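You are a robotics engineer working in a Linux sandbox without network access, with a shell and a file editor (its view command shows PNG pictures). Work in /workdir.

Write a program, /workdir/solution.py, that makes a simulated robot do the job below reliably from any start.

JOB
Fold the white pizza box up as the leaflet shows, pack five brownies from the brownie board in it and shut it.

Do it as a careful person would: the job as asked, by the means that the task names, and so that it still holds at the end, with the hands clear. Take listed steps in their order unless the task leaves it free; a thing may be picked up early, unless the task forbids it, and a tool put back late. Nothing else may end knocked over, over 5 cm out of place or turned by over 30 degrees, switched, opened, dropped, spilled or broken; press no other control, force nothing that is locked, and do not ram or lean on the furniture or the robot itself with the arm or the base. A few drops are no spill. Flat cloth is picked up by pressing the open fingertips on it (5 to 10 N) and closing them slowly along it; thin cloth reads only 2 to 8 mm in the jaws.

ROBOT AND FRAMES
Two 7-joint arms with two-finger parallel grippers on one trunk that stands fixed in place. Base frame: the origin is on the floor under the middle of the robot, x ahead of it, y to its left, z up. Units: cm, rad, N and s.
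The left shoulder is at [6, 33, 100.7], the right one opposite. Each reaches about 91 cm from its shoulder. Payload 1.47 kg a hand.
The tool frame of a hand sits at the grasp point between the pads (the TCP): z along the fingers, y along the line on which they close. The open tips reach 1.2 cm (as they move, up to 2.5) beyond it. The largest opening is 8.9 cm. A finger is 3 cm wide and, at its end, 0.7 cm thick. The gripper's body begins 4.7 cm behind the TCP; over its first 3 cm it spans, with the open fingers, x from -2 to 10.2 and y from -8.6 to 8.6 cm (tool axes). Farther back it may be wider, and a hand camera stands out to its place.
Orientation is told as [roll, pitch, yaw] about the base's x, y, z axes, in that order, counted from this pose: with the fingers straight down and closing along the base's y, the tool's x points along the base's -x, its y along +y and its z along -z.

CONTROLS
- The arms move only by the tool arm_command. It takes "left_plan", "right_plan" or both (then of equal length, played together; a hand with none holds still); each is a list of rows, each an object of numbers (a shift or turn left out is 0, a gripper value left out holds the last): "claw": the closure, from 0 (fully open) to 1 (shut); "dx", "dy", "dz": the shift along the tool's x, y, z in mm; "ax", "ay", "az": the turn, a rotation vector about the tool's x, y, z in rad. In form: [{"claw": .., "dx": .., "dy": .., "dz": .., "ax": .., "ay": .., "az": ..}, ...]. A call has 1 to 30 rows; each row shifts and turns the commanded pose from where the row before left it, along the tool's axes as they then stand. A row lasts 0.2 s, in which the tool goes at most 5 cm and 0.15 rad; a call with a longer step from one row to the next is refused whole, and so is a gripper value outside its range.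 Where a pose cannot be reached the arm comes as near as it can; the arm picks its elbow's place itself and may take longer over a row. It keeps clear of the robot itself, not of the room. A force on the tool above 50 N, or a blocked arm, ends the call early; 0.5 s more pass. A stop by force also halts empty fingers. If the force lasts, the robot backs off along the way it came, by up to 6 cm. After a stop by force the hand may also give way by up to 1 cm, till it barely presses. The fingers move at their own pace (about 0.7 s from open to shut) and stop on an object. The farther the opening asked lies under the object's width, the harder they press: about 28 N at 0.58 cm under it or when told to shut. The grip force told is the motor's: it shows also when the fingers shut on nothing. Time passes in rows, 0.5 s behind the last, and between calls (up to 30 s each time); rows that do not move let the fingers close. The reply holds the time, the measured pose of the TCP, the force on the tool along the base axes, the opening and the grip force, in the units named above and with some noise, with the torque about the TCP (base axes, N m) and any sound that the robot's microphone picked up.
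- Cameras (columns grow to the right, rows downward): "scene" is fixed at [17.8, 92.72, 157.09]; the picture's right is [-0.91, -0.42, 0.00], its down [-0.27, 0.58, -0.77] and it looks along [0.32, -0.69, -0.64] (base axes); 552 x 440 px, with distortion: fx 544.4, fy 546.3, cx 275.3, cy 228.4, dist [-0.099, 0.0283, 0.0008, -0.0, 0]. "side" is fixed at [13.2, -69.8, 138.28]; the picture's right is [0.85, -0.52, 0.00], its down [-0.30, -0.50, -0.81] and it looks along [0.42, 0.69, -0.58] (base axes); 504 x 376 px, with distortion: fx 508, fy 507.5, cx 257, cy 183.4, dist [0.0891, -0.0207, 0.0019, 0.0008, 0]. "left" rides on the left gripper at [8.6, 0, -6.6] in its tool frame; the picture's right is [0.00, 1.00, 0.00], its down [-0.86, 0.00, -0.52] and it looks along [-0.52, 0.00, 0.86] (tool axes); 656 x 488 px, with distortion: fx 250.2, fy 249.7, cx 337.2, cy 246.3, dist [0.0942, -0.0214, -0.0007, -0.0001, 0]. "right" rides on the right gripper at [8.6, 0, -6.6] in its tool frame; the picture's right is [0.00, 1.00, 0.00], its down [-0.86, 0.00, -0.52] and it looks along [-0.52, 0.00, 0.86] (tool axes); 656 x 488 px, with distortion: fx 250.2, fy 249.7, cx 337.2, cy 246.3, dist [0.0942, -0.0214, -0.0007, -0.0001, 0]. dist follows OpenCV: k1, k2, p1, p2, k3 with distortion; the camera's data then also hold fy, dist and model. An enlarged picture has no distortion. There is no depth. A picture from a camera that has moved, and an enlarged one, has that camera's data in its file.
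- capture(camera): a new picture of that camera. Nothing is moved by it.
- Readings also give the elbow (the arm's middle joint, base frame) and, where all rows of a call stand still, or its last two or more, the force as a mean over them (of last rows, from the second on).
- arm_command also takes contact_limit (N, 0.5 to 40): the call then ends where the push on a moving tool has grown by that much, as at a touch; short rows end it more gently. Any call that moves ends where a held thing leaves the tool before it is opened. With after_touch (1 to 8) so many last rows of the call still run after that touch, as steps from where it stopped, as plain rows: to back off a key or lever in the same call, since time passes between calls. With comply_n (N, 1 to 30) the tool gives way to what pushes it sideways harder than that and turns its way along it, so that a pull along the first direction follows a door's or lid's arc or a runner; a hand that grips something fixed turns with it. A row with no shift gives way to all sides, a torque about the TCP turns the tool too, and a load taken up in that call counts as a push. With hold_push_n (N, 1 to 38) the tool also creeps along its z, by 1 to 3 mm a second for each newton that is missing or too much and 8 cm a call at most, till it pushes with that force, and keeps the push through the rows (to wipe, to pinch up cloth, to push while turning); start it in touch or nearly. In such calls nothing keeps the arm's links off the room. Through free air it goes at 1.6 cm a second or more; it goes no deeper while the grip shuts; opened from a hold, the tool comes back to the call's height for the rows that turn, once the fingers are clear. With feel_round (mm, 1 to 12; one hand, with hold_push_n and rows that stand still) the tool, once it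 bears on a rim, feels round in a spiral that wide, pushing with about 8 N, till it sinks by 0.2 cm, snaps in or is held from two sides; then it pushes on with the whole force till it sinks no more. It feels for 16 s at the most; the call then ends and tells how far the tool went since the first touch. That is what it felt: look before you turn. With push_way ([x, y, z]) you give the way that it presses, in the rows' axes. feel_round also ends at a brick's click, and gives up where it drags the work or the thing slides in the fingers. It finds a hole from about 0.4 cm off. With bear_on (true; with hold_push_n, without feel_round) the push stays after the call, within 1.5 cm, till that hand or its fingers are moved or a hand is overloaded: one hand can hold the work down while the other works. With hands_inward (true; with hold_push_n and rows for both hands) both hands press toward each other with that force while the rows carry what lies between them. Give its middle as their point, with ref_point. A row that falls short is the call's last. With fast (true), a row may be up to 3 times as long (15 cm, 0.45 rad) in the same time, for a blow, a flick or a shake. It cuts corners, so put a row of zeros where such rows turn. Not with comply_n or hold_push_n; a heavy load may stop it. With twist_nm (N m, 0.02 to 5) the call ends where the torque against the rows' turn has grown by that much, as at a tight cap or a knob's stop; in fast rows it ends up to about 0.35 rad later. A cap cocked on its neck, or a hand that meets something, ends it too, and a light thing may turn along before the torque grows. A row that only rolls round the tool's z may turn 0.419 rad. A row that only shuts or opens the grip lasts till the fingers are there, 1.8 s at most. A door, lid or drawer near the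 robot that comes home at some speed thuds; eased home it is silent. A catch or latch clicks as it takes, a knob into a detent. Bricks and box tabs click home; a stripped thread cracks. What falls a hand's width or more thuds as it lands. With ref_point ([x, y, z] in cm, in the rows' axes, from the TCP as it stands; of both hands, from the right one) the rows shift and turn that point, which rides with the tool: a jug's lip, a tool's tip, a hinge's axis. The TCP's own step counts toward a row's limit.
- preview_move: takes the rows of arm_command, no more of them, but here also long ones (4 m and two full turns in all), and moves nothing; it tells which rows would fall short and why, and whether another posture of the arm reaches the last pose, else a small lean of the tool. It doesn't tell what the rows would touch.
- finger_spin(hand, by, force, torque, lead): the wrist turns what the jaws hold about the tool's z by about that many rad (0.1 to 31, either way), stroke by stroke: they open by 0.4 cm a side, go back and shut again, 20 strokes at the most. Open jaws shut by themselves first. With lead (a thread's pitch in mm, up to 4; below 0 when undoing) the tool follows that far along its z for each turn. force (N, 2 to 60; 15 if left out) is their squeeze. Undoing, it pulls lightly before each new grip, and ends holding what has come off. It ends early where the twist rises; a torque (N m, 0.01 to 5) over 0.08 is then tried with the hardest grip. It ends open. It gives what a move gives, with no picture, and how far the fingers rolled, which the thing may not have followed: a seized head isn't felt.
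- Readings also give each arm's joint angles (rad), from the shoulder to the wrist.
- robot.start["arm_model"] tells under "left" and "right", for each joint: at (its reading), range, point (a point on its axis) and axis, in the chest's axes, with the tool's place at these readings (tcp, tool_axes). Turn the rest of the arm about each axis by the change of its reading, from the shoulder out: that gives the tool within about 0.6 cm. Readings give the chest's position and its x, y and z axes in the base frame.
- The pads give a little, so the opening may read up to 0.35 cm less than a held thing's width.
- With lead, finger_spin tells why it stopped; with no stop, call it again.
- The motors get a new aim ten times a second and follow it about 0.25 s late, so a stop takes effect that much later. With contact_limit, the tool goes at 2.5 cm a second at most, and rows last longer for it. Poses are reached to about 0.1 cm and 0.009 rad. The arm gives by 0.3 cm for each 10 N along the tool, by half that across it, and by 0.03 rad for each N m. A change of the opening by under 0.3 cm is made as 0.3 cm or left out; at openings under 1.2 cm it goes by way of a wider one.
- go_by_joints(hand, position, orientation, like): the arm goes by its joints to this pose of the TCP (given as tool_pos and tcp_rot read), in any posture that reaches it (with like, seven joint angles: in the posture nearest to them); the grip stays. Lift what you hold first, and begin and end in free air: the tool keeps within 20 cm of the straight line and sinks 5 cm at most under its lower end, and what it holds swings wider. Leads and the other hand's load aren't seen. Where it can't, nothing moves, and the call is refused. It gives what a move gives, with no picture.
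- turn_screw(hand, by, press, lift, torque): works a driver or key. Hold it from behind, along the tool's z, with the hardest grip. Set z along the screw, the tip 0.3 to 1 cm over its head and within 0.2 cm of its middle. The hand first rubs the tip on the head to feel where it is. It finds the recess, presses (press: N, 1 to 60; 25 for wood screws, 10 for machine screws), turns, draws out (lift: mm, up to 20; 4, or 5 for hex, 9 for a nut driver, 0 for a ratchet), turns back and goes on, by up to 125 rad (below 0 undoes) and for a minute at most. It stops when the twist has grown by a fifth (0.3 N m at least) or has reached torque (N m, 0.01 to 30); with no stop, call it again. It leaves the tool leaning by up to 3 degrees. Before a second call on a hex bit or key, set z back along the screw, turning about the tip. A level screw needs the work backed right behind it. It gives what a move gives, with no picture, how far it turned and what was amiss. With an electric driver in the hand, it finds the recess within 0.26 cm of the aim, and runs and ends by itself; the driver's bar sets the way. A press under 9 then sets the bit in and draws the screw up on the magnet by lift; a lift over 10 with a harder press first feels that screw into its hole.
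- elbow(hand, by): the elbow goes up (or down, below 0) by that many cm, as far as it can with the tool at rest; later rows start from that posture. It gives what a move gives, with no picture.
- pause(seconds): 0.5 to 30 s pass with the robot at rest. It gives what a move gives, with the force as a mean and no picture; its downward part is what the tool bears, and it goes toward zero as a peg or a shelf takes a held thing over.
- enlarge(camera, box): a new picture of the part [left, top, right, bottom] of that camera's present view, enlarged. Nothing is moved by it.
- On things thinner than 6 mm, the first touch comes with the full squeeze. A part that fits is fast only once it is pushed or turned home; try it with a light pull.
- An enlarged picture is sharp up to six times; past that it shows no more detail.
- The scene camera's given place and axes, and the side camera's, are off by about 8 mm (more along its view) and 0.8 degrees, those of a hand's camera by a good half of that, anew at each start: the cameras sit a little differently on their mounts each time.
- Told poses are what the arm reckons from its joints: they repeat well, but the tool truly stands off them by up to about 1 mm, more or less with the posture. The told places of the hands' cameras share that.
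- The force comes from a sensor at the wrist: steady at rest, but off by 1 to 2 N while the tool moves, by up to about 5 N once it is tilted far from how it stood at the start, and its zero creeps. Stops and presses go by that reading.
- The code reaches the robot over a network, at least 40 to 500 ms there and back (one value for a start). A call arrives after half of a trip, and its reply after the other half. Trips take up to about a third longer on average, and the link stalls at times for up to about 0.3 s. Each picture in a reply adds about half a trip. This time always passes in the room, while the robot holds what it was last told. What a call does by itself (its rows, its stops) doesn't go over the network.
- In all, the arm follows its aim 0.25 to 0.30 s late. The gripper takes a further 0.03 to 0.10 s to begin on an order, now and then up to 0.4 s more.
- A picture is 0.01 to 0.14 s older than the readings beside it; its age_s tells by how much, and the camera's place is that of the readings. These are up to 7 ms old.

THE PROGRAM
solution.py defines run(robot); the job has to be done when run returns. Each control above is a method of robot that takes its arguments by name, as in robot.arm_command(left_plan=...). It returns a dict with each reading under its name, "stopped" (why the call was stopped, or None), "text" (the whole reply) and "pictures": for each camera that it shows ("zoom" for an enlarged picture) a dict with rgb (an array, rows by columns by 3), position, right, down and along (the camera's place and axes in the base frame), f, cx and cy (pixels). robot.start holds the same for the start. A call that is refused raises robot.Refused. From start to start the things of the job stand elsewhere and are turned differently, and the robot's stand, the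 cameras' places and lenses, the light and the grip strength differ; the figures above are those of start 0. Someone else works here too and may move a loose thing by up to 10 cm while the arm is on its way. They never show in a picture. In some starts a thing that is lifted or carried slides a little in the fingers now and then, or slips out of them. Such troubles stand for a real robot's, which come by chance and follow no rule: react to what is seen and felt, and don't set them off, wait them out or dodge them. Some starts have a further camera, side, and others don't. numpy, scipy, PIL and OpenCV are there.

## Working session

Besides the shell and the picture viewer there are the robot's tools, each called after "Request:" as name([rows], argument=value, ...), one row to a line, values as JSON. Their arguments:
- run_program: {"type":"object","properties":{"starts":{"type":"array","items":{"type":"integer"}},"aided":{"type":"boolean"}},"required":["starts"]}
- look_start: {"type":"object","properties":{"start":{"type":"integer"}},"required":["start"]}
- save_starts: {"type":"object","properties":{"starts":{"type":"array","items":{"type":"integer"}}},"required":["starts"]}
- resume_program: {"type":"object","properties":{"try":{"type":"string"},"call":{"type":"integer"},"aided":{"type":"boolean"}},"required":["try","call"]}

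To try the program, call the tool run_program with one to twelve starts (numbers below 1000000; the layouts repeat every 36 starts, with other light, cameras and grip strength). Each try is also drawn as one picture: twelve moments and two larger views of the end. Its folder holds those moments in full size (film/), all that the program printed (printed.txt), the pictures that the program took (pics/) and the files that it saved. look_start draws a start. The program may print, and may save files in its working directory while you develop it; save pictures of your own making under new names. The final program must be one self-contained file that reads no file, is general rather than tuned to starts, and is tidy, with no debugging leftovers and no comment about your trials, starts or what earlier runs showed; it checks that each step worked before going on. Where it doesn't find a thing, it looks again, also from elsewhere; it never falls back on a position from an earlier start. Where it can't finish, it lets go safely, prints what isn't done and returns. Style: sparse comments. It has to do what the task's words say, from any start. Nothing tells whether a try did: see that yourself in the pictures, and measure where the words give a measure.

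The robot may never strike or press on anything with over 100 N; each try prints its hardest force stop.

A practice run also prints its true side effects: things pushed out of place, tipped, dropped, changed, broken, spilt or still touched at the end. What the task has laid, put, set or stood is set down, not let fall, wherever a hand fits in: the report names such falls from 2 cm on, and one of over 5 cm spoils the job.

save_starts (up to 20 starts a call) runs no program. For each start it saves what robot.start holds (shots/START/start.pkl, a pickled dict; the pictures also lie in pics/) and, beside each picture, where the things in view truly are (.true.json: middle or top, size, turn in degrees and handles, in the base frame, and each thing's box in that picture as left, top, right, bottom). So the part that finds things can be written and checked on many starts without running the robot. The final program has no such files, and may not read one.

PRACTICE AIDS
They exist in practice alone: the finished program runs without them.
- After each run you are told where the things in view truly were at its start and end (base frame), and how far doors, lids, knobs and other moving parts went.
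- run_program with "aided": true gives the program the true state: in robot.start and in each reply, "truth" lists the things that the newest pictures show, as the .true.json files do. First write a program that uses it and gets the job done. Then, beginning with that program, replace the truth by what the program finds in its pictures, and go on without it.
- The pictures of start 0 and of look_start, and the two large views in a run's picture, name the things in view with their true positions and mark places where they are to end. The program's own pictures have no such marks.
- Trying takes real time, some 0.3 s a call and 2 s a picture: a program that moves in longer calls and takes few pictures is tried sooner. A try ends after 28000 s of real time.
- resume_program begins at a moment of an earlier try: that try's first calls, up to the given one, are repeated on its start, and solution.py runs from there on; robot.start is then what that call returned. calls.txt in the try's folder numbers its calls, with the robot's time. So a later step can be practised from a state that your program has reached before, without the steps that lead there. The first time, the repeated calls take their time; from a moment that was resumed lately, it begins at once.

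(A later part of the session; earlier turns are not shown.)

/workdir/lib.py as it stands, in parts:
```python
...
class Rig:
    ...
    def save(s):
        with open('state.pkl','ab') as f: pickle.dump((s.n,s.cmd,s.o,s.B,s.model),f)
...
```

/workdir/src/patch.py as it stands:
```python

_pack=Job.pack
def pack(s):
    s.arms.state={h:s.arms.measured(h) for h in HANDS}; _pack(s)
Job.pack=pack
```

View /workdir/runs/098_start117/film.png

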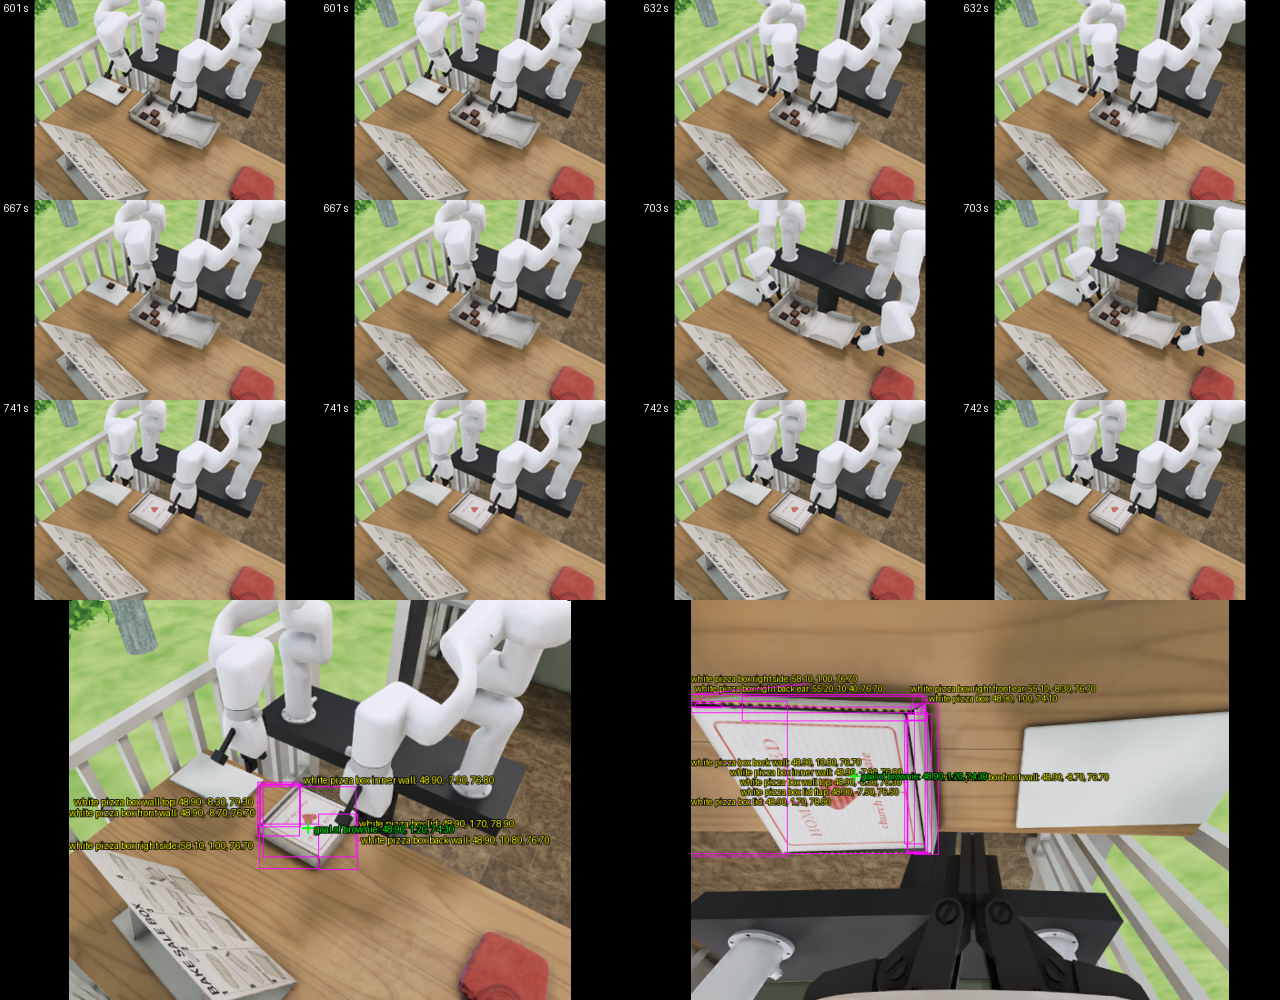

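```bash
cd /workdir && ./T 098 117 14 | sed -n 40,80p; python3 -c "
from PIL import Image
a=[Image.open(f'runs/098_start117/snap_{n}r.png') for n in (272,274)]
o=Image.new('RGB',(1312,488)); o.paste(a[0],(0,0)); o.paste(a[1],(656,0)); o.save('/tmp/a.png')"
```

```text
  LOOK True 146/173 0.2s at [48.77  1.25 73.96] 0.2 true [] bw=17 fbe=91 ffe=90 fs=89 fW=93 flap=47 fw=88 iw=88 nbe=91 nfe=90 ns=89 nW=96 wt=93
  BROWNIES 4 of 0 0.5s 49.0 1.4 74.3 89.1 | 53.7 5.0 74.3 89.8 | 53.7 -2.4 74.3 2.3 | 43.4 -2.1 74.3 91.5
[278] 670 r(13.36 -29.44 19.99) F(0 0 -0) w0.00   Er[15,-32,129,-0.0,0.1,0.1]
  BROWNIES 4 of 0 0.5s 54.4 3.9 75.0 0.4 | 49.6 0.4 75.0 0.3 | 44.2 -3.2 75.0 90.2 | 54.3 -3.3 75.0 -1.1
[280] 673 r(2.14 -29.34 19.94) F(-0 0 -0) w0.00  
  BROWNIES 5 of 0 1.4s 46.4 -33.6 75.0 99.6 | 54.4 3.9 75.0 0.4 | 49.6 0.4 75.0 0.3 | 44.2 -3.2 75.0 90.2 | 54.3 -3.3 75.0 -1.1
[282] 676 r(-2.43 -34.86 12.01) F(0 0 0) w6.00   Er[8,-33,130,-0.1,-0.1,0.0]
[283] 678 r(-2.46 -34.89 7.03) F(-0 0 0) w6.00  
  BROWNIES 1 of 0 0.9s 46.5 -33.7 75.0 7.9
[285] 680 r(-2.45 -34.85 3.71) F(0 -0 -0) w6.00  
  BROWNIES 1 of 0 0.4s 46.5 -33.6 75.0 97.8
[287] 683 r(-2.42 -34.87 1.31) F(-0 0 0) w6.00   Er[16,-33,129,-0.1,0.2,0.0]
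[288] 685 r(-2.52 -34.92 1.32) F(-0 0 1) w3.60 g2.2  
[289] 686 r(-2.49 -34.87 2.41) F(-0 0 -0) w3.60 g2.0  
[290] 687 r(-2.54 -34.94 6.76) F(-0 0 -0) w3.60 g1.5  
[291] 689 r(-5.03 -12.49 6.79) F(0 0 -1) w3.60 g1.6  
[292] 691 r(-5.06 -4.00 6.86) F(0 -0 -0) w3.60 g1.8   Er[17,-27,128,0.3,0.2,0.3]
[293] 692 r(-5.07 3.74 3.20) F(-0 0 -0) w3.60 g1.7   Er[21,-23,124,0.5,0.5,0.3]
[294] 694 r(-5.04 3.80 0.83) F(0 0 -0) w3.60 g1.6  
[295] 695 r(-5.06 3.78 0.97) F(0 0 0) w4.88  
[296] 696 r(-5.04 3.75 9.36) F(-0 0 0) w4.88  
[297] 698 r(1.46 -2.10 20.13) F(0 -0 0) w0.00  
  LOOK True 147/175 0.1s at [48.87  1.11 73.96] 0.1 true [] bw=17 fbe=90 ffe=90 fs=89 fW=93 flap=47 fw=88 iw=88 nbe=91 nfe=90 ns=89 nW=96 wt=93
  BROWNIES 5 of 0 0.4s 48.9 1.3 74.3 0.9 | 53.9 4.9 74.3 88.7 | 43.3 5.0 74.3 -2.6 | 53.8 -2.5 74.3 92.1 | 43.9 -2.3 74.3 89.2
```

View /tmp/a.png

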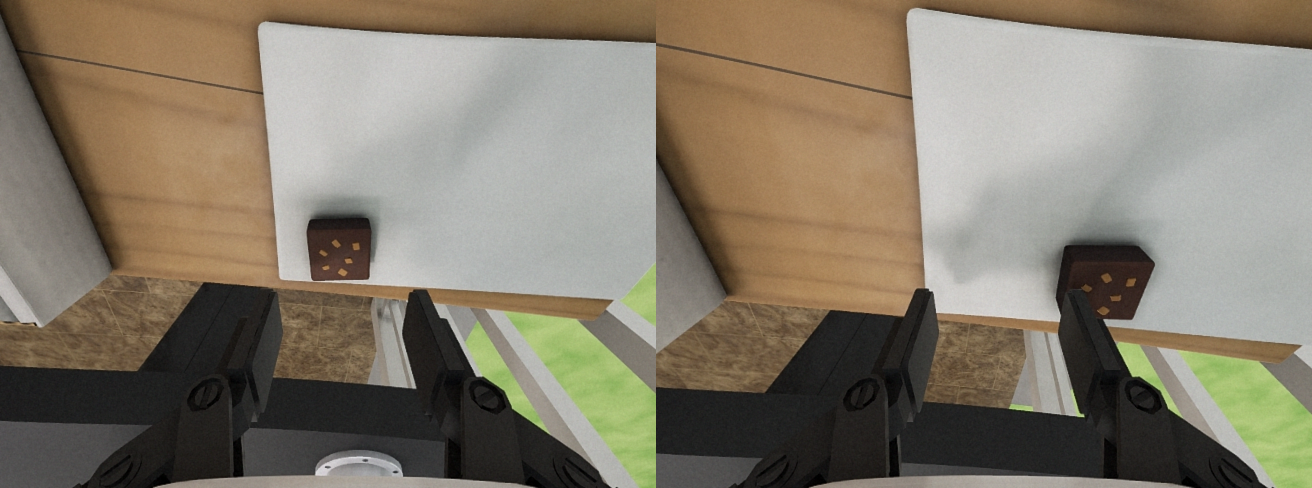

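```bash
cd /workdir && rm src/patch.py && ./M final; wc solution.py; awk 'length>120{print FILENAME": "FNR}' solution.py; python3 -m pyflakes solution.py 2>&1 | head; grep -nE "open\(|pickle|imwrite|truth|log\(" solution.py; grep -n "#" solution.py
```

```text
Tue Dec 29 14:27:12 2026
 1652  9897 84844 solution.py
python3.13: No module named pyflakes
101:# The blank, from the middle of its base: X across it, Y toward the lid.
500:        # Holes are nuts, unless they are large and grey like the card.
840:        # Slid along the table, the fingertip may jam.
915:    # Looking
987:    # Small moves
1046:    # Placing the blank
1126:    # Folding
1207:        # Pushed close above the wall's top, the lower of the two creases there gives first.
1317:    # Packing
1388:        # From over the box, the camera would not see past its wall.
1420:        # The fingers go down on both faces of the wall, and open.
1542:    # Shutting
1576:            # The wings of a lid that is bent already clear the ears only if the wall comes upright first.
1582:        # The last strokes go forward, or the box would stand tipped back with its front raised.
```

Request:
run_program(starts=[113,116,120,122,123,127,128,131,132,133,134,135])

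```text
start 113: the program ran to its end; ended at 661 s after 389 calls; force stops 1, the hardest at 50 N; side effects: none; picture: runs/099_start113/film.png
truly, at the start (base frame, cm): white pizza box middle [55.4, -5.9, 74.2], turned 33.0 degrees; brownie middle [72.6, -35.0, 76.1], turned -103.0 degrees; white pizza box inside top [55.3, -5.8, 74.3], turned 33.0 degrees; brownie middle [63.5, -36.8, 76.0], turned -100.0 degrees; brownie middle [56.8, -27.8, 76.2], turned -105.0 degrees; brownie middle [65.1, -29.6, 76.2], turned -106.0 degrees; brownie middle [55.2, -34.9, 76.0], turned -97.0 degrees; white pizza box back wall middle [48.7, 4.3, 74.2], turned to 0.0 degrees (shut 90.0, open 0.0); white pizza box left back ear middle [38.9, -2.2, 74.2], turned to 0.0 degrees (shut 90.0, open 0.0); white pizza box left side middle [45.6, -12.4, 74.2], turned to 0.1 degrees (shut 90.0, open 0.0); white pizza box lid middle [42.2, 14.0, 74.2], turned to -0.0 degrees (shut 90.0, open 0.0); white pizza box left lid wing middle [33.1, 8.4, 74.1], turned to 0.0 degrees (shut 90.0, open 0.0); white pizza box right back ear middle [58.5, 10.7, 74.2], turned to 0.0 degrees (shut 90.0, open 0.0); white pizza box right side middle [65.2, 0.5, 74.2], turned to -0.0 degrees (shut 90.0, open 0.0); white pizza box front wall middle [62.2, -16.1, 74.2], turned to -0.0 degrees (shut 90.0, open 0.0); white pizza box left front ear middle [52.4, -22.6, 74.2], turned to -0.1 degrees (shut 90.0, open 0.0)
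truly, at the end (base frame, cm): white pizza box middle [49.5, 1.0, 74.1], turned 0.0 degrees; brownie middle [54.4, 4.7, 75.2], turned -90.0 degrees; white pizza box inside top [49.5, 1.2, 74.3], turned 0.0 degrees; brownie middle [54.3, -2.0, 75.2], turned -90.0 degrees; brownie middle [49.3, 1.5, 75.2], turned -90.0 degrees; brownie middle [44.3, 4.8, 75.2], turned -90.0 degrees; brownie middle [44.4, -2.0, 75.2], turned -90.0 degrees; white pizza box wall top middle [49.4, -8.4, 79.3], turned to 81.8 degrees (shut 90.0, open 0.0); white pizza box front wall middle [49.4, -8.7, 76.7], turned to 89.5 degrees (shut 90.0, open 0.0); white pizza box inner wall middle [49.4, -8.0, 76.8], turned to 97.3 degrees (shut 90.0, open 0.0); white pizza box right front ear middle [55.7, -8.4, 76.7], turned to 89.6 degrees (shut 90.0, open 0.0); white pizza box lid flap middle [49.4, -7.6, 76.5], turned to 87.9 degrees (shut 90.0, open 0.0); white pizza box back wall middle [49.5, 10.7, 76.7], turned to 89.8 degrees (shut 90.0, open 0.0); white pizza box right back ear middle [55.9, 10.3, 76.7], turned to 89.6 degrees (shut 90.0, open 0.0); white pizza box left front ear middle [43.2, -8.3, 76.7], turned to 89.6 degrees (shut 90.0, open 0.0); white pizza box left back ear middle [43.2, 10.4, 76.7], turned to 89.6 degrees (shut 90.0, open 0.0)
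truly, parts that move: white pizza box back wall turns from 90 (shut) to 0 (open) degrees: 0 at the start, -0.4 to 90.5 on the way, 89.8 at the end; white pizza box left back ear turns from 90 (shut) to 0 (open) degrees: 0 at the start, -13.1 to 155.2 on the way, 89.6 at the end; white pizza box left side turns from 90 (shut) to 0 (open) degrees: 0.1 at the start, 0.1 to 140.9 on the way, 89.4 at the end; white pizza box lid turns from 90 (shut) to 0 (open) degrees: -0 at the start, -1.2 to 92.3 on the way, 92.3 at the end; white pizza box left lid wing turns from 90 (shut) to 0 (open) degrees: 0 at the start, 0 to 159.7 on the way, 93 at the end; white pizza box right back ear turns from 90 (shut) to 0 (open) degrees: 0 at the start, -6.1 to 154.8 on the way, 89.6 at the end; white pizza box right side turns from 90 (shut) to 0 (open) degrees: -0 at the start, -0 to 137.6 on the way, 89.6 at the end; white pizza box front wall turns from 90 (shut) to 0 (open) degrees: -0 at the start, -0.1 to 90.8 on the way, 89.5 at the end
move the box to a free place: stopped in row 4 (left hand): the force on the tool passed its limit at 50 N (the readings are from after the stop)
The box is folded, holds five brownies and is shut.

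start 116: the program ran to its end; ended at 710 s after 380 calls; force stops 0; side effects: none; picture: runs/099_start116/film.png
truly, at the start (base frame, cm): white pizza box middle [57.4, 0.9, 74.1], turned 27.0 degrees; brownie middle [69.8, -30.1, 75.9], turned 106.0 degrees; white pizza box inside top [57.4, 1.1, 74.3], turned 27.0 degrees; brownie middle [52.5, -31.9, 75.9], turned 108.0 degrees; brownie middle [59.5, -25.7, 75.9], turned 111.0 degrees; brownie middle [67.5, -23.1, 75.9], turned 113.0 degrees; brownie middle [61.8, -32.8, 75.9], turned 104.0 degrees; white pizza box left side middle [47.0, -4.4, 74.1], turned to 0.0 degrees (shut 90.0, open 0.0); white pizza box left back ear middle [41.5, 6.4, 74.1], turned to 0.0 degrees (shut 90.0, open 0.0); white pizza box back wall middle [51.8, 11.8, 74.1], turned to -0.0 degrees (shut 90.0, open 0.0); white pizza box left lid wing middle [36.8, 17.6, 74.1], turned to 0.0 degrees (shut 90.0, open 0.0); white pizza box left front ear middle [52.7, -15.3, 74.1], turned to -0.0 degrees (shut 90.0, open 0.0); white pizza box lid middle [46.5, 22.2, 74.1], turned to 0.0 degrees (shut 90.0, open 0.0); white pizza box front wall middle [63.1, -9.9, 74.1], turned to -0.0 degrees (shut 90.0, open 0.0); white pizza box right side middle [67.9, 6.3, 74.1], turned to 0.0 degrees (shut 90.0, open 0.0); white pizza box right back ear middle [62.2, 17.1, 74.1], turned to 0.0 degrees (shut 90.0, open 0.0)
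truly, at the end (base frame, cm): white pizza box middle [49.6, 1.2, 74.1], turned 0.0 degrees; brownie middle [54.5, 5.0, 75.2], turned 90.0 degrees; white pizza box inside top [49.6, 1.3, 74.3], turned 0.0 degrees; brownie middle [54.5, -1.8, 75.2], turned 90.0 degrees; brownie middle [49.5, 1.6, 75.2], turned 90.0 degrees; brownie middle [44.7, 5.0, 75.2], turned 90.0 degrees; brownie middle [44.7, -1.8, 75.2], turned 90.0 degrees; white pizza box wall top middle [49.6, -8.2, 79.3], turned to 81.8 degrees (shut 90.0, open 0.0); white pizza box front wall middle [49.6, -8.5, 76.7], turned to 89.5 degrees (shut 90.0, open 0.0); white pizza box inner wall middle [49.6, -7.8, 76.8], turned to 97.3 degrees (shut 90.0, open 0.0); white pizza box right front ear middle [55.8, -8.2, 76.7], turned to 89.6 degrees (shut 90.0, open 0.0); white pizza box back wall middle [49.7, 10.8, 76.7], turned to 90.0 degrees (shut 90.0, open 0.0); white pizza box lid flap middle [49.6, -7.4, 76.5], turned to 88.2 degrees (shut 90.0, open 0.0); white pizza box right back ear middle [56.0, 10.5, 76.7], turned to 89.6 degrees (shut 90.0, open 0.0); white pizza box left front ear middle [43.3, -8.1, 76.7], turned to 89.6 degrees (shut 90.0, open 0.0); white pizza box left back ear middle [43.4, 10.5, 76.7], turned to 89.6 degrees (shut 90.0, open 0.0)
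truly, parts that move: white pizza box left side turns from 90 (shut) to 0 (open) degrees: 0 at the start, 0 to 141.3 on the way, 89.4 at the end; white pizza box left back ear turns from 90 (shut) to 0 (open) degrees: 0 at the start, -14 to 157.9 on the way, 89.6 at the end; white pizza box back wall turns from 90 (shut) to 0 (open) degrees: -0 at the start, -0.7 to 90.5 on the way, 90 at the end; white pizza box left lid wing turns from 90 (shut) to 0 (open) degrees: 0 at the start, 0 to 159.4 on the way, 93.1 at the end; white pizza box left front ear turns from 90 (shut) to 0 (open) degrees: -0 at the start, -14 to 147.6 on the way, 89.6 at the end; white pizza box lid turns from 90 (shut) to 0 (open) degrees: 0 at the start, -1.3 to 92.1 on the way, 92.1 at the end; white pizza box front wall turns from 90 (shut) to 0 (open) degrees: -0 at the start, -0.1 to 90.6 on the way, 89.5 at the end; white pizza box right side turns from 90 (shut) to 0 (open) degrees: 0 at the start, 0 to 139 on the way, 89.4 at the end
The box is folded, holds five brownies and is shut.

start 120: the program ran to its end; ended at 748 s after 397 calls; force stops 0; side effects: none; picture: runs/099_start120/film.png
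truly, at the start (base frame, cm): white pizza box middle [54.1, -1.5, 74.2], turned 1.0 degrees; brownie middle [54.0, -29.5, 76.0], turned -101.0 degrees; white pizza box inside top [54.1, -1.3, 74.3], turned 1.0 degrees; brownie middle [55.8, -22.4, 76.2], turned -108.0 degrees; brownie middle [45.8, -27.5, 76.1], turned -99.0 degrees; brownie middle [47.5, -20.4, 76.2], turned -106.0 degrees; brownie middle [63.1, -28.0, 76.1], turned -104.0 degrees; white pizza box left side middle [42.4, -1.8, 74.2], turned to 0.0 degrees (shut 90.0, open 0.0); white pizza box left back ear middle [42.1, 10.4, 74.1], turned to 0.0 degrees (shut 90.0, open 0.0); white pizza box back wall middle [53.8, 10.7, 74.2], turned to 0.0 degrees (shut 90.0, open 0.0); white pizza box left front ear middle [42.7, -14.0, 74.2], turned to -0.0 degrees (shut 90.0, open 0.0); white pizza box front wall middle [54.4, -13.7, 74.2], turned to 0.0 degrees (shut 90.0, open 0.0); white pizza box right side middle [65.8, -1.2, 74.2], turned to -0.0 degrees (shut 90.0, open 0.0); white pizza box left lid wing middle [42.8, 22.5, 74.1], turned to 0.0 degrees (shut 90.0, open 0.0); white pizza box right back ear middle [65.5, 11.0, 74.2], turned to 0.0 degrees (shut 90.0, open 0.0); white pizza box lid middle [53.5, 22.4, 74.2], turned to 0.0 degrees (shut 90.0, open 0.0)
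truly, at the end (base frame, cm): white pizza box middle [48.8, 1.0, 74.1], turned 1.0 degrees; brownie middle [53.4, 4.9, 75.2], turned -89.0 degrees; white pizza box inside top [48.8, 1.2, 74.3], turned 1.0 degrees; brownie middle [53.6, -2.0, 75.2], turned -89.0 degrees; brownie middle [48.6, 1.4, 75.2], turned -89.0 degrees; brownie middle [43.4, 4.6, 75.2], turned -89.0 degrees; brownie middle [43.7, -2.1, 75.2], turned -89.0 degrees; white pizza box wall top middle [48.9, -8.4, 79.3], turned to 81.9 degrees (shut 90.0, open 0.0); white pizza box front wall middle [48.9, -8.7, 76.7], turned to 89.5 degrees (shut 90.0, open 0.0); white pizza box inner wall middle [48.9, -8.0, 76.8], turned to 97.3 degrees (shut 90.0, open 0.0); white pizza box right front ear middle [55.2, -8.3, 76.7], turned to 89.6 degrees (shut 90.0, open 0.0); white pizza box lid flap middle [48.9, -7.5, 76.5], turned to 85.4 degrees (shut 90.0, open 0.0); white pizza box back wall middle [48.7, 10.7, 76.7], turned to 87.7 degrees (shut 90.0, open 0.0); white pizza box right back ear middle [55.0, 10.4, 76.7], turned to 89.5 degrees (shut 90.0, open 0.0); white pizza box left front ear middle [42.7, -8.4, 76.7], turned to 89.6 degrees (shut 90.0, open 0.0); white pizza box left back ear middle [42.4, 10.2, 76.7], turned to 89.7 degrees (shut 90.0, open 0.0)
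truly, parts that move: white pizza box left side turns from 90 (shut) to 0 (open) degrees: 0 at the start, 0 to 142 on the way, 89.6 at the end; white pizza box left back ear turns from 90 (shut) to 0 (open) degrees: 0 at the start, -16.1 to 156.2 on the way, 89.7 at the end; white pizza box back wall turns from 90 (shut) to 0 (open) degrees: 0 at the start, -0.5 to 90.5 on the way, 87.7 at the end; white pizza box left front ear turns from 90 (shut) to 0 (open) degrees: -0 at the start, -16.1 to 148.2 on the way, 89.6 at the end; white pizza box front wall turns from 90 (shut) to 0 (open) degrees: 0 at the start, -0.1 to 90.7 on the way, 89.5 at the end; white pizza box right side turns from 90 (shut) to 0 (open) degrees: -0 at the start, -0 to 138.9 on the way, 89.6 at the end; white pizza box left lid wing turns from 90 (shut) to 0 (open) degrees: 0 at the start, 0 to 160.3 on the way, 93.4 at the end; white pizza box right back ear turns from 90 (shut) to 0 (open) degrees: 0 at the start, -8.9 to 154.4 on the way, 89.5 at the end
The box is folded, holds five brownies and is shut.

start 122: the program ran to its end; ended at 653 s after 368 calls; force stops 0; side effects: none; picture: runs/099_start122/film.png
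truly, at the start (base frame, cm): white pizza box middle [55.3, -6.7, 74.2], turned -1.0 degrees; brownie middle [71.7, -37.4, 76.0], turned -113.0 degrees; white pizza box inside top [55.3, -6.6, 74.3], turned -1.0 degrees; brownie middle [65.3, -30.8, 76.1], turned -116.0 degrees; brownie middle [57.4, -27.6, 76.2], turned -115.0 degrees; brownie middle [54.6, -34.3, 76.1], turned -107.0 degrees; brownie middle [62.4, -37.6, 76.0], turned -110.0 degrees; white pizza box left side middle [43.5, -6.6, 74.2], turned to -0.0 degrees (shut 90.0, open 0.0); white pizza box left back ear middle [43.8, 5.6, 74.2], turned to 0.0 degrees (shut 90.0, open 0.0); white pizza box back wall middle [55.5, 5.5, 74.2], turned to 0.0 degrees (shut 90.0, open 0.0); white pizza box left front ear middle [43.4, -18.8, 74.2], turned to -0.0 degrees (shut 90.0, open 0.0); white pizza box left lid wing middle [44.9, 17.7, 74.2], turned to 0.0 degrees (shut 90.0, open 0.0); white pizza box front wall middle [55.1, -19.0, 74.2], turned to 0.0 degrees (shut 90.0, open 0.0); white pizza box lid middle [55.6, 17.2, 74.2], turned to 0.0 degrees (shut 90.0, open 0.0); white pizza box right side middle [67.0, -6.9, 74.1], turned to 0.0 degrees (shut 90.0, open 0.0); white pizza box right back ear middle [67.2, 5.2, 74.1], turned to 0.0 degrees (shut 90.0, open 0.0)
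truly, at the end (base frame, cm): white pizza box middle [48.9, 1.0, 74.1], turned -1.0 degrees; brownie middle [53.7, 4.7, 75.2], turned -91.0 degrees; white pizza box inside top [48.9, 1.1, 74.3], turned -1.0 degrees; brownie middle [53.5, -2.1, 75.2], turned -91.0 degrees; brownie middle [48.5, 1.4, 75.2], turned -91.0 degrees; brownie middle [43.6, 4.9, 75.2], turned -91.0 degrees; brownie middle [43.6, -1.9, 75.2], turned -91.0 degrees; white pizza box wall top middle [48.7, -8.4, 79.3], turned to 82.5 degrees (shut 90.0, open 0.0); white pizza box front wall middle [48.7, -8.7, 76.7], turned to 89.5 degrees (shut 90.0, open 0.0); white pizza box inner wall middle [48.7, -8.0, 76.8], turned to 96.7 degrees (shut 90.0, open 0.0); white pizza box right front ear middle [55.0, -8.5, 76.7], turned to 89.6 degrees (shut 90.0, open 0.0); white pizza box lid flap middle [48.7, -7.7, 76.5], turned to 88.1 degrees (shut 90.0, open 0.0); white pizza box back wall middle [49.0, 10.6, 76.7], turned to 90.0 degrees (shut 90.0, open 0.0); white pizza box right back ear middle [55.3, 10.2, 76.7], turned to 89.6 degrees (shut 90.0, open 0.0); white pizza box left front ear middle [42.5, -8.3, 76.7], turned to 89.6 degrees (shut 90.0, open 0.0); white pizza box left back ear middle [42.7, 10.4, 76.7], turned to 89.6 degrees (shut 90.0, open 0.0)
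truly, parts that move: white pizza box left side turns from 90 (shut) to 0 (open) degrees: -0 at the start, -0 to 140.9 on the way, 89.4 at the end; white pizza box left back ear turns from 90 (shut) to 0 (open) degrees: 0 at the start, -13.1 to 157.7 on the way, 89.6 at the end; white pizza box back wall turns from 90 (shut) to 0 (open) degrees: 0 at the start, -0.5 to 90.5 on the way, 90 at the end; white pizza box left front ear turns from 90 (shut) to 0 (open) degrees: -0 at the start, -13.1 to 145.6 on the way, 89.6 at the end; white pizza box left lid wing turns from 90 (shut) to 0 (open) degrees: 0 at the start, 0 to 162.7 on the way, 94.6 at the end; white pizza box front wall turns from 90 (shut) to 0 (open) degrees: 0 at the start, -0.1 to 90.6 on the way, 89.5 at the end; white pizza box lid turns from 90 (shut) to 0 (open) degrees: 0 at the start, -1.2 to 92.1 on the way, 92.1 at the end; white pizza box right side turns from 90 (shut) to 0 (open) degrees: 0 at the start, 0 to 138.5 on the way, 89.4 at the end
The box is folded, holds five brownies and is shut.

start 123: the program ran to its end; ended at 721 s after 364 calls; force stops 1, the hardest at 50 N; side effects: none; picture: runs/099_start123/film.png
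truly, at the start (base frame, cm): white pizza box middle [58.3, 2.5, 74.1], turned -8.0 degrees; brownie middle [79.0, -31.3, 75.9], turned -88.0 degrees; white pizza box inside top [58.4, 2.7, 74.3], turned -8.0 degrees; brownie middle [70.3, -27.9, 75.9], turned -92.0 degrees; brownie middle [61.8, -28.2, 75.9], turned -90.0 degrees; brownie middle [62.1, -35.6, 75.9], turned -83.0 degrees; brownie middle [70.6, -35.3, 75.9], turned -85.0 degrees; white pizza box left side middle [46.7, 4.1, 74.1], turned to 0.0 degrees (shut 90.0, open 0.0); white pizza box left back ear middle [48.4, 16.2, 74.1], turned to 0.0 degrees (shut 90.0, open 0.0); white pizza box left front ear middle [45.1, -8.0, 74.1], turned to -0.0 degrees (shut 90.0, open 0.0); white pizza box back wall middle [60.0, 14.7, 74.1], turned to -0.0 degrees (shut 90.0, open 0.0); white pizza box front wall middle [56.7, -9.6, 74.1], turned to -0.0 degrees (shut 90.0, open 0.0); white pizza box wall top middle [56.3, -12.4, 74.1], turned to -0.0 degrees (shut 90.0, open 0.0); white pizza box inner wall middle [55.9, -15.2, 74.1], turned to 0.0 degrees (shut 90.0, open 0.0); white pizza box left lid wing middle [51.0, 28.0, 74.1], turned to 0.0 degrees (shut 90.0, open 0.0); white pizza box right side middle [69.9, 1.0, 74.1], turned to 0.0 degrees (shut 90.0, open 0.0)
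truly, at the end (base frame, cm): white pizza box middle [53.3, 1.2, 74.1], turned -1.0 degrees; brownie middle [58.4, 5.0, 75.2], turned -90.0 degrees; white pizza box inside top [53.3, 1.3, 74.3], turned -1.0 degrees; brownie middle [58.3, -2.0, 75.2], turned -90.0 degrees; brownie middle [53.1, 1.6, 75.2], turned -90.0 degrees; brownie middle [48.2, 5.1, 75.2], turned -90.0 degrees; brownie middle [48.0, -1.9, 75.2], turned -90.0 degrees; white pizza box wall top middle [53.2, -8.2, 79.3], turned to 81.1 degrees (shut 90.0, open 0.0); white pizza box front wall middle [53.2, -8.5, 76.7], turned to 89.5 degrees (shut 90.0, open 0.0); white pizza box inner wall middle [53.2, -7.8, 76.8], turned to 98.0 degrees (shut 90.0, open 0.0); white pizza box right front ear middle [59.5, -8.2, 76.7], turned to 89.6 degrees (shut 90.0, open 0.0); white pizza box lid flap middle [53.2, -7.4, 76.5], turned to 85.5 degrees (shut 90.0, open 0.0); white pizza box back wall middle [53.4, 10.9, 76.7], turned to 87.8 degrees (shut 90.0, open 0.0); white pizza box right back ear middle [59.7, 10.5, 76.7], turned to 89.5 degrees (shut 90.0, open 0.0); white pizza box left front ear middle [47.0, -8.1, 76.7], turned to 89.6 degrees (shut 90.0, open 0.0); white pizza box left back ear middle [47.1, 10.6, 76.7], turned to 89.7 degrees (shut 90.0, open 0.0)
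truly, parts that move: white pizza box left side turns from 90 (shut) to 0 (open) degrees: 0 at the start, 0 to 140.7 on the way, 89.6 at the end; white pizza box left back ear turns from 90 (shut) to 0 (open) degrees: 0 at the start, -12.6 to 156.6 on the way, 89.7 at the end; white pizza box left front ear turns from 90 (shut) to 0 (open) degrees: -0 at the start, -12.6 to 148.5 on the way, 89.6 at the end; white pizza box back wall turns from 90 (shut) to 0 (open) degrees: -0 at the start, -0.7 to 90.5 on the way, 87.8 at the end; white pizza box front wall turns from 90 (shut) to 0 (open) degrees: -0 at the start, -0 to 90.7 on the way, 89.5 at the end; white pizza box wall top turns from 90 (shut) to 0 (open) degrees: -0 at the start, -0 to 97 on the way, 81.1 at the end; white pizza box inner wall turns from 90 (shut) to 0 (open) degrees: 0 at the start, -0.2 to 109.3 on the way, 98 at the end; white pizza box left lid wing turns from 90 (shut) to 0 (open) degrees: 0 at the start, 0 to 160.7 on the way, 93.9 at the end
move the box to a free place: stopped in row 6 (right hand): the force on the tool passed its limit at 50 N (the readings are from after the stop)
The box is folded, holds five brownies and is shut.

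start 127: the program ran to its end; ended at 755 s after 363 calls; force stops 0; side effects: none; picture: runs/099_start127/film.png
truly, at the start (base frame, cm): white pizza box middle [63.3, 17.9, 74.2], turned 5.0 degrees; brownie middle [62.4, -17.5, 75.9], turned 108.0 degrees; white pizza box inside top [63.3, 18.1, 74.3], turned 5.0 degrees; brownie middle [72.6, -22.3, 75.9], turned 104.0 degrees; brownie middle [70.6, -15.2, 75.9], turned 111.0 degrees; brownie middle [55.3, -23.4, 75.9], turned 106.0 degrees; brownie middle [64.4, -24.6, 75.9], turned 102.0 degrees; brownie board middle [63.4, -21.1, 74.5], turned 106.0 degrees; white pizza box left side middle [51.6, 16.9, 74.2], turned to 0.0 degrees (shut 90.0, open 0.0); white pizza box left front ear middle [52.7, 4.7, 74.2], turned to -0.0 degrees (shut 90.0, open 0.0); white pizza box left back ear middle [50.6, 29.0, 74.2], turned to 0.0 degrees (shut 90.0, open 0.0); white pizza box front wall middle [64.4, 5.7, 74.2], turned to -0.0 degrees (shut 90.0, open 0.0); white pizza box inner wall middle [64.9, 0.0, 74.2], turned to 0.0 degrees (shut 90.0, open 0.0); white pizza box back wall middle [62.2, 30.1, 74.2], turned to 0.0 degrees (shut 90.0, open 0.0); white pizza box wall top middle [64.6, 2.8, 74.2], turned to 0.0 degrees (shut 90.0, open 0.0); white pizza box left lid wing middle [50.5, 41.1, 74.2], turned to 0.0 degrees (shut 90.0, open 0.0)
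truly, at the end (base frame, cm): white pizza box middle [53.5, 2.2, 74.1], turned -1.0 degrees; brownie middle [58.7, 5.9, 75.2], turned 88.0 degrees; white pizza box inside top [53.5, 2.3, 74.3], turned -1.0 degrees; brownie middle [58.4, -0.9, 75.2], turned 89.0 degrees; brownie middle [53.3, 2.6, 75.2], turned 89.0 degrees; brownie middle [48.3, -0.6, 75.2], turned 89.0 degrees; white pizza box wall top middle [53.3, -7.2, 79.3], turned to 81.5 degrees (shut 90.0, open 0.0); white pizza box front wall middle [53.3, -7.5, 76.7], turned to 89.5 degrees (shut 90.0, open 0.0); white pizza box inner wall middle [53.3, -6.8, 76.8], turned to 97.6 degrees (shut 90.0, open 0.0); white pizza box right front ear middle [59.6, -7.3, 76.7], turned to 89.6 degrees (shut 90.0, open 0.0); white pizza box lid flap middle [53.3, -6.4, 76.5], turned to 87.9 degrees (shut 90.0, open 0.0); white pizza box back wall middle [53.7, 11.8, 76.7], turned to 89.8 degrees (shut 90.0, open 0.0); white pizza box right back ear middle [60.0, 11.4, 76.7], turned to 89.6 degrees (shut 90.0, open 0.0); white pizza box left front ear middle [47.1, -7.0, 76.7], turned to 89.6 degrees (shut 90.0, open 0.0); white pizza box left back ear middle [47.4, 11.6, 76.7], turned to 89.6 degrees (shut 90.0, open 0.0); white pizza box lid middle [53.5, 2.7, 78.9], turned to 92.3 degrees (shut 90.0, open 0.0)
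truly, parts that move: white pizza box left side turns from 90 (shut) to 0 (open) degrees: 0 at the start, 0 to 142.1 on the way, 89.4 at the end; white pizza box left front ear turns from 90 (shut) to 0 (open) degrees: -0 at the start, -16.5 to 148.9 on the way, 89.6 at the end; white pizza box left back ear turns from 90 (shut) to 0 (open) degrees: 0 at the start, -16.5 to 156.2 on the way, 89.6 at the end; white pizza box front wall turns from 90 (shut) to 0 (open) degrees: -0 at the start, -0.1 to 90.6 on the way, 89.5 at the end; white pizza box inner wall turns from 90 (shut) to 0 (open) degrees: 0 at the start, -0.3 to 108.2 on the way, 97.6 at the end; white pizza box back wall turns from 90 (shut) to 0 (open) degrees: 0 at the start, -0.5 to 90.5 on the way, 89.8 at the end; white pizza box wall top turns from 90 (shut) to 0 (open) degrees: 0 at the start, 0 to 96.8 on the way, 81.5 at the end; white pizza box left lid wing turns from 90 (shut) to 0 (open) degrees: 0 at the start, 0 to 159.8 on the way, 93.5 at the end
The box is folded, holds five brownies and is shut.

start 128: the program ran to its end; ended at 672 s after 368 calls; force stops 0; side effects: none; picture: runs/099_start128/film.png
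truly, at the start (base frame, cm): white pizza box middle [61.0, -10.7, 74.2], turned 7.0 degrees; brownie middle [75.6, -36.5, 76.1], turned -93.0 degrees; white pizza box inside top [61.0, -10.5, 74.3], turned 7.0 degrees; brownie middle [67.8, -28.5, 76.2], turned -98.0 degrees; brownie middle [76.3, -29.2, 76.2], turned -99.0 degrees; brownie middle [84.4, -33.6, 76.0], turned -95.0 degrees; brownie middle [67.1, -35.7, 76.2], turned -90.0 degrees; white pizza box left back ear middle [48.0, 0.1, 74.2], turned to -0.0 degrees (shut 90.0, open 0.0); white pizza box left lid wing middle [47.6, 12.2, 74.2], turned to -0.0 degrees (shut 90.0, open 0.0); white pizza box left front ear middle [50.7, -24.2, 74.2], turned to -0.0 degrees (shut 90.0, open 0.0); white pizza box left side middle [49.3, -12.0, 74.2], turned to -0.0 degrees (shut 90.0, open 0.0); white pizza box back wall middle [59.6, 1.5, 74.2], turned to 0.0 degrees (shut 90.0, open 0.0); white pizza box lid middle [58.3, 13.1, 74.2], turned to 0.0 degrees (shut 90.0, open 0.0); white pizza box wall top middle [62.7, -25.7, 74.2], turned to -0.0 degrees (shut 90.0, open 0.0); white pizza box front wall middle [62.4, -22.8, 74.2], turned to 0.0 degrees (shut 90.0, open 0.0); white pizza box inner wall middle [63.0, -28.5, 74.2], turned to -0.0 degrees (shut 90.0, open 0.0)
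truly, at the end (base frame, cm): white pizza box middle [53.3, 0.9, 74.1], turned -1.0 degrees; brownie middle [58.6, 4.8, 75.2], turned -91.0 degrees; white pizza box inside top [53.3, 1.1, 74.3], turned -1.0 degrees; brownie middle [58.3, -2.1, 75.2], turned -91.0 degrees; brownie middle [53.4, 1.4, 75.2], turned -91.0 degrees; brownie middle [48.4, 4.9, 75.2], turned -91.0 degrees; brownie middle [48.5, -1.9, 75.2], turned -91.0 degrees; white pizza box wall top middle [53.2, -8.4, 79.3], turned to 81.8 degrees (shut 90.0, open 0.0); white pizza box front wall middle [53.2, -8.8, 76.7], turned to 89.5 degrees (shut 90.0, open 0.0); white pizza box right front ear middle [59.4, -8.5, 76.7], turned to 89.6 degrees (shut 90.0, open 0.0); white pizza box inner wall middle [53.2, -8.1, 76.8], turned to 97.4 degrees (shut 90.0, open 0.0); white pizza box back wall middle [53.5, 10.6, 76.7], turned to 89.6 degrees (shut 90.0, open 0.0); white pizza box lid flap middle [53.2, -7.7, 76.5], turned to 87.7 degrees (shut 90.0, open 0.0); white pizza box right back ear middle [59.8, 10.1, 76.7], turned to 90.2 degrees (shut 90.0, open 0.0); white pizza box left front ear middle [46.9, -8.3, 76.7], turned to 89.6 degrees (shut 90.0, open 0.0); white pizza box left back ear middle [47.2, 10.3, 76.7], turned to 89.6 degrees (shut 90.0, open 0.0)
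truly, parts that move: white pizza box left back ear turns from 90 (shut) to 0 (open) degrees: -0 at the start, -15.3 to 155.6 on the way, 89.6 at the end; white pizza box left lid wing turns from 90 (shut) to 0 (open) degrees: -0 at the start, -0 to 161.5 on the way, 93.8 at the end; white pizza box left front ear turns from 90 (shut) to 0 (open) degrees: -0 at the start, -15.4 to 149.6 on the way, 89.6 at the end; white pizza box left side turns from 90 (shut) to 0 (open) degrees: -0 at the start, -0 to 141.9 on the way, 89.5 at the end; white pizza box back wall turns from 90 (shut) to 0 (open) degrees: 0 at the start, -0.4 to 90.5 on the way, 89.6 at the end; white pizza box lid turns from 90 (shut) to 0 (open) degrees: 0 at the start, -1.2 to 92.5 on the way, 92.5 at the end; white pizza box wall top turns from 90 (shut) to 0 (open) degrees: -0 at the start, -0 to 97.2 on the way, 81.8 at the end; white pizza box front wall turns from 90 (shut) to 0 (open) degrees: 0 at the start, -0.1 to 90.7 on the way, 89.5 at the end
The box is folded, holds five brownies and is shut.

start 131: the program ran to its end; ended at 687 s after 363 calls; force stops 0; side effects: none; picture: runs/099_start131/film.png
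truly, at the start (base frame, cm): white pizza box middle [58.2, 2.2, 74.1], turned 17.0 degrees; brownie middle [65.0, -25.0, 75.9], turned 115.0 degrees; white pizza box inside top [58.2, 2.3, 74.3], turned 17.0 degrees; brownie middle [58.6, -31.6, 75.9], turned 112.0 degrees; brownie middle [75.7, -28.7, 75.9], turned 110.0 degrees; brownie middle [67.8, -31.9, 75.9], turned 108.0 degrees; brownie middle [72.9, -21.8, 75.9], turned 117.0 degrees; white pizza box left back ear middle [43.5, 10.4, 74.1], turned to 0.0 degrees (shut 90.0, open 0.0); white pizza box left side middle [47.0, -1.2, 74.1], turned to 0.0 degrees (shut 90.0, open 0.0); white pizza box back wall middle [54.7, 13.9, 74.1], turned to -0.0 degrees (shut 90.0, open 0.0); white pizza box left lid wing middle [40.9, 22.3, 74.1], turned to 0.0 degrees (shut 90.0, open 0.0); white pizza box left front ear middle [50.6, -12.9, 74.1], turned to -0.0 degrees (shut 90.0, open 0.0); white pizza box lid middle [51.3, 25.1, 74.1], turned to -0.0 degrees (shut 90.0, open 0.0); white pizza box front wall middle [61.8, -9.5, 74.1], turned to -0.0 degrees (shut 90.0, open 0.0); white pizza box right back ear middle [65.9, 17.2, 74.1], turned to 0.0 degrees (shut 90.0, open 0.0); white pizza box right side middle [69.4, 5.6, 74.1], turned to 0.0 degrees (shut 90.0, open 0.0)
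truly, at the end (base frame, cm): white pizza box middle [53.6, 1.6, 74.1], turned -1.0 degrees; brownie middle [58.5, 5.5, 75.2], turned 89.0 degrees; white pizza box inside top [53.6, 1.8, 74.3], turned -1.0 degrees; brownie middle [58.3, -1.3, 75.2], turned 89.0 degrees; brownie middle [53.3, 2.2, 75.2], turned 89.0 degrees; brownie middle [48.5, 5.5, 75.2], turned 89.0 degrees; brownie middle [48.3, -1.2, 75.2], turned 90.0 degrees; white pizza box wall top middle [53.5, -7.7, 79.3], turned to 82.5 degrees (shut 90.0, open 0.0); white pizza box front wall middle [53.5, -8.1, 76.7], turned to 89.5 degrees (shut 90.0, open 0.0); white pizza box inner wall middle [53.5, -7.4, 76.8], turned to 96.7 degrees (shut 90.0, open 0.0); white pizza box right front ear middle [59.7, -7.8, 76.7], turned to 89.6 degrees (shut 90.0, open 0.0); white pizza box lid flap middle [53.5, -6.9, 76.5], turned to 85.3 degrees (shut 90.0, open 0.0); white pizza box back wall middle [53.8, 11.4, 76.7], turned to 87.7 degrees (shut 90.0, open 0.0); white pizza box right back ear middle [60.1, 10.9, 76.7], turned to 89.5 degrees (shut 90.0, open 0.0); white pizza box left back ear middle [47.5, 11.0, 76.7], turned to 89.6 degrees (shut 90.0, open 0.0); white pizza box lid middle [53.6, 2.3, 78.9], turned to 94.4 degrees (shut 90.0, open 0.0)
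truly, parts that move: white pizza box left back ear turns from 90 (shut) to 0 (open) degrees: 0 at the start, -19 to 156.9 on the way, 89.6 at the end; white pizza box left side turns from 90 (shut) to 0 (open) degrees: 0 at the start, 0 to 143.1 on the way, 89.6 at the end; white pizza box back wall turns from 90 (shut) to 0 (open) degrees: -0 at the start, -0.6 to 90.5 on the way, 87.7 at the end; white pizza box left lid wing turns from 90 (shut) to 0 (open) degrees: 0 at the start, 0 to 159 on the way, 92.5 at the end; white pizza box left front ear turns from 90 (shut) to 0 (open) degrees: -0 at the start, -19.1 to 151.7 on the way, 89.6 at the end; white pizza box lid turns from 90 (shut) to 0 (open) degrees: -0 at the start, -1.3 to 94.4 on the way, 94.4 at the end; white pizza box front wall turns from 90 (shut) to 0 (open) degrees: -0 at the start, -0.1 to 90.7 on the way, 89.5 at the end; white pizza box right back ear turns from 90 (shut) to 0 (open) degrees: 0 at the start, -8.2 to 154.3 on the way, 89.5 at the end
The box is folded, holds five brownies and is shut.

start 132: the program ran to its end; ended at 617 s after 368 calls; force stops 0; side effects: none; picture: runs/099_start132/film.png
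truly, at the start (base frame, cm): white pizza box middle [52.1, 10.0, 74.1], turned 0.0 degrees; brownie middle [64.8, -31.1, 75.9], turned 97.0 degrees; white pizza box inside top [52.1, 10.1, 74.3], turned 0.0 degrees; brownie middle [63.6, -23.8, 75.9], turned 105.0 degrees; brownie middle [56.5, -32.5, 75.9], turned 96.0 degrees; brownie middle [47.5, -30.3, 75.9], turned 100.0 degrees; brownie middle [55.2, -25.2, 75.9], turned 102.0 degrees; white pizza box left side middle [40.4, 9.9, 74.1], turned to 0.0 degrees (shut 90.0, open 0.0); white pizza box front wall middle [52.2, -2.3, 74.1], turned to -0.0 degrees (shut 90.0, open 0.0); white pizza box back wall middle [52.1, 22.2, 74.1], turned to -0.0 degrees (shut 90.0, open 0.0); white pizza box left front ear middle [40.5, -2.3, 74.1], turned to -0.0 degrees (shut 90.0, open 0.0); white pizza box left back ear middle [40.4, 22.1, 74.1], turned to 0.0 degrees (shut 90.0, open 0.0); white pizza box right side middle [63.8, 10.0, 74.1], turned to 0.0 degrees (shut 90.0, open 0.0); white pizza box wall top middle [52.2, -5.1, 74.1], turned to -0.0 degrees (shut 90.0, open 0.0); white pizza box inner wall middle [52.2, -8.0, 74.1], turned to 0.0 degrees (shut 90.0, open 0.0); white pizza box right front ear middle [63.9, -2.2, 74.1], turned to -0.0 degrees (shut 90.0, open 0.0)
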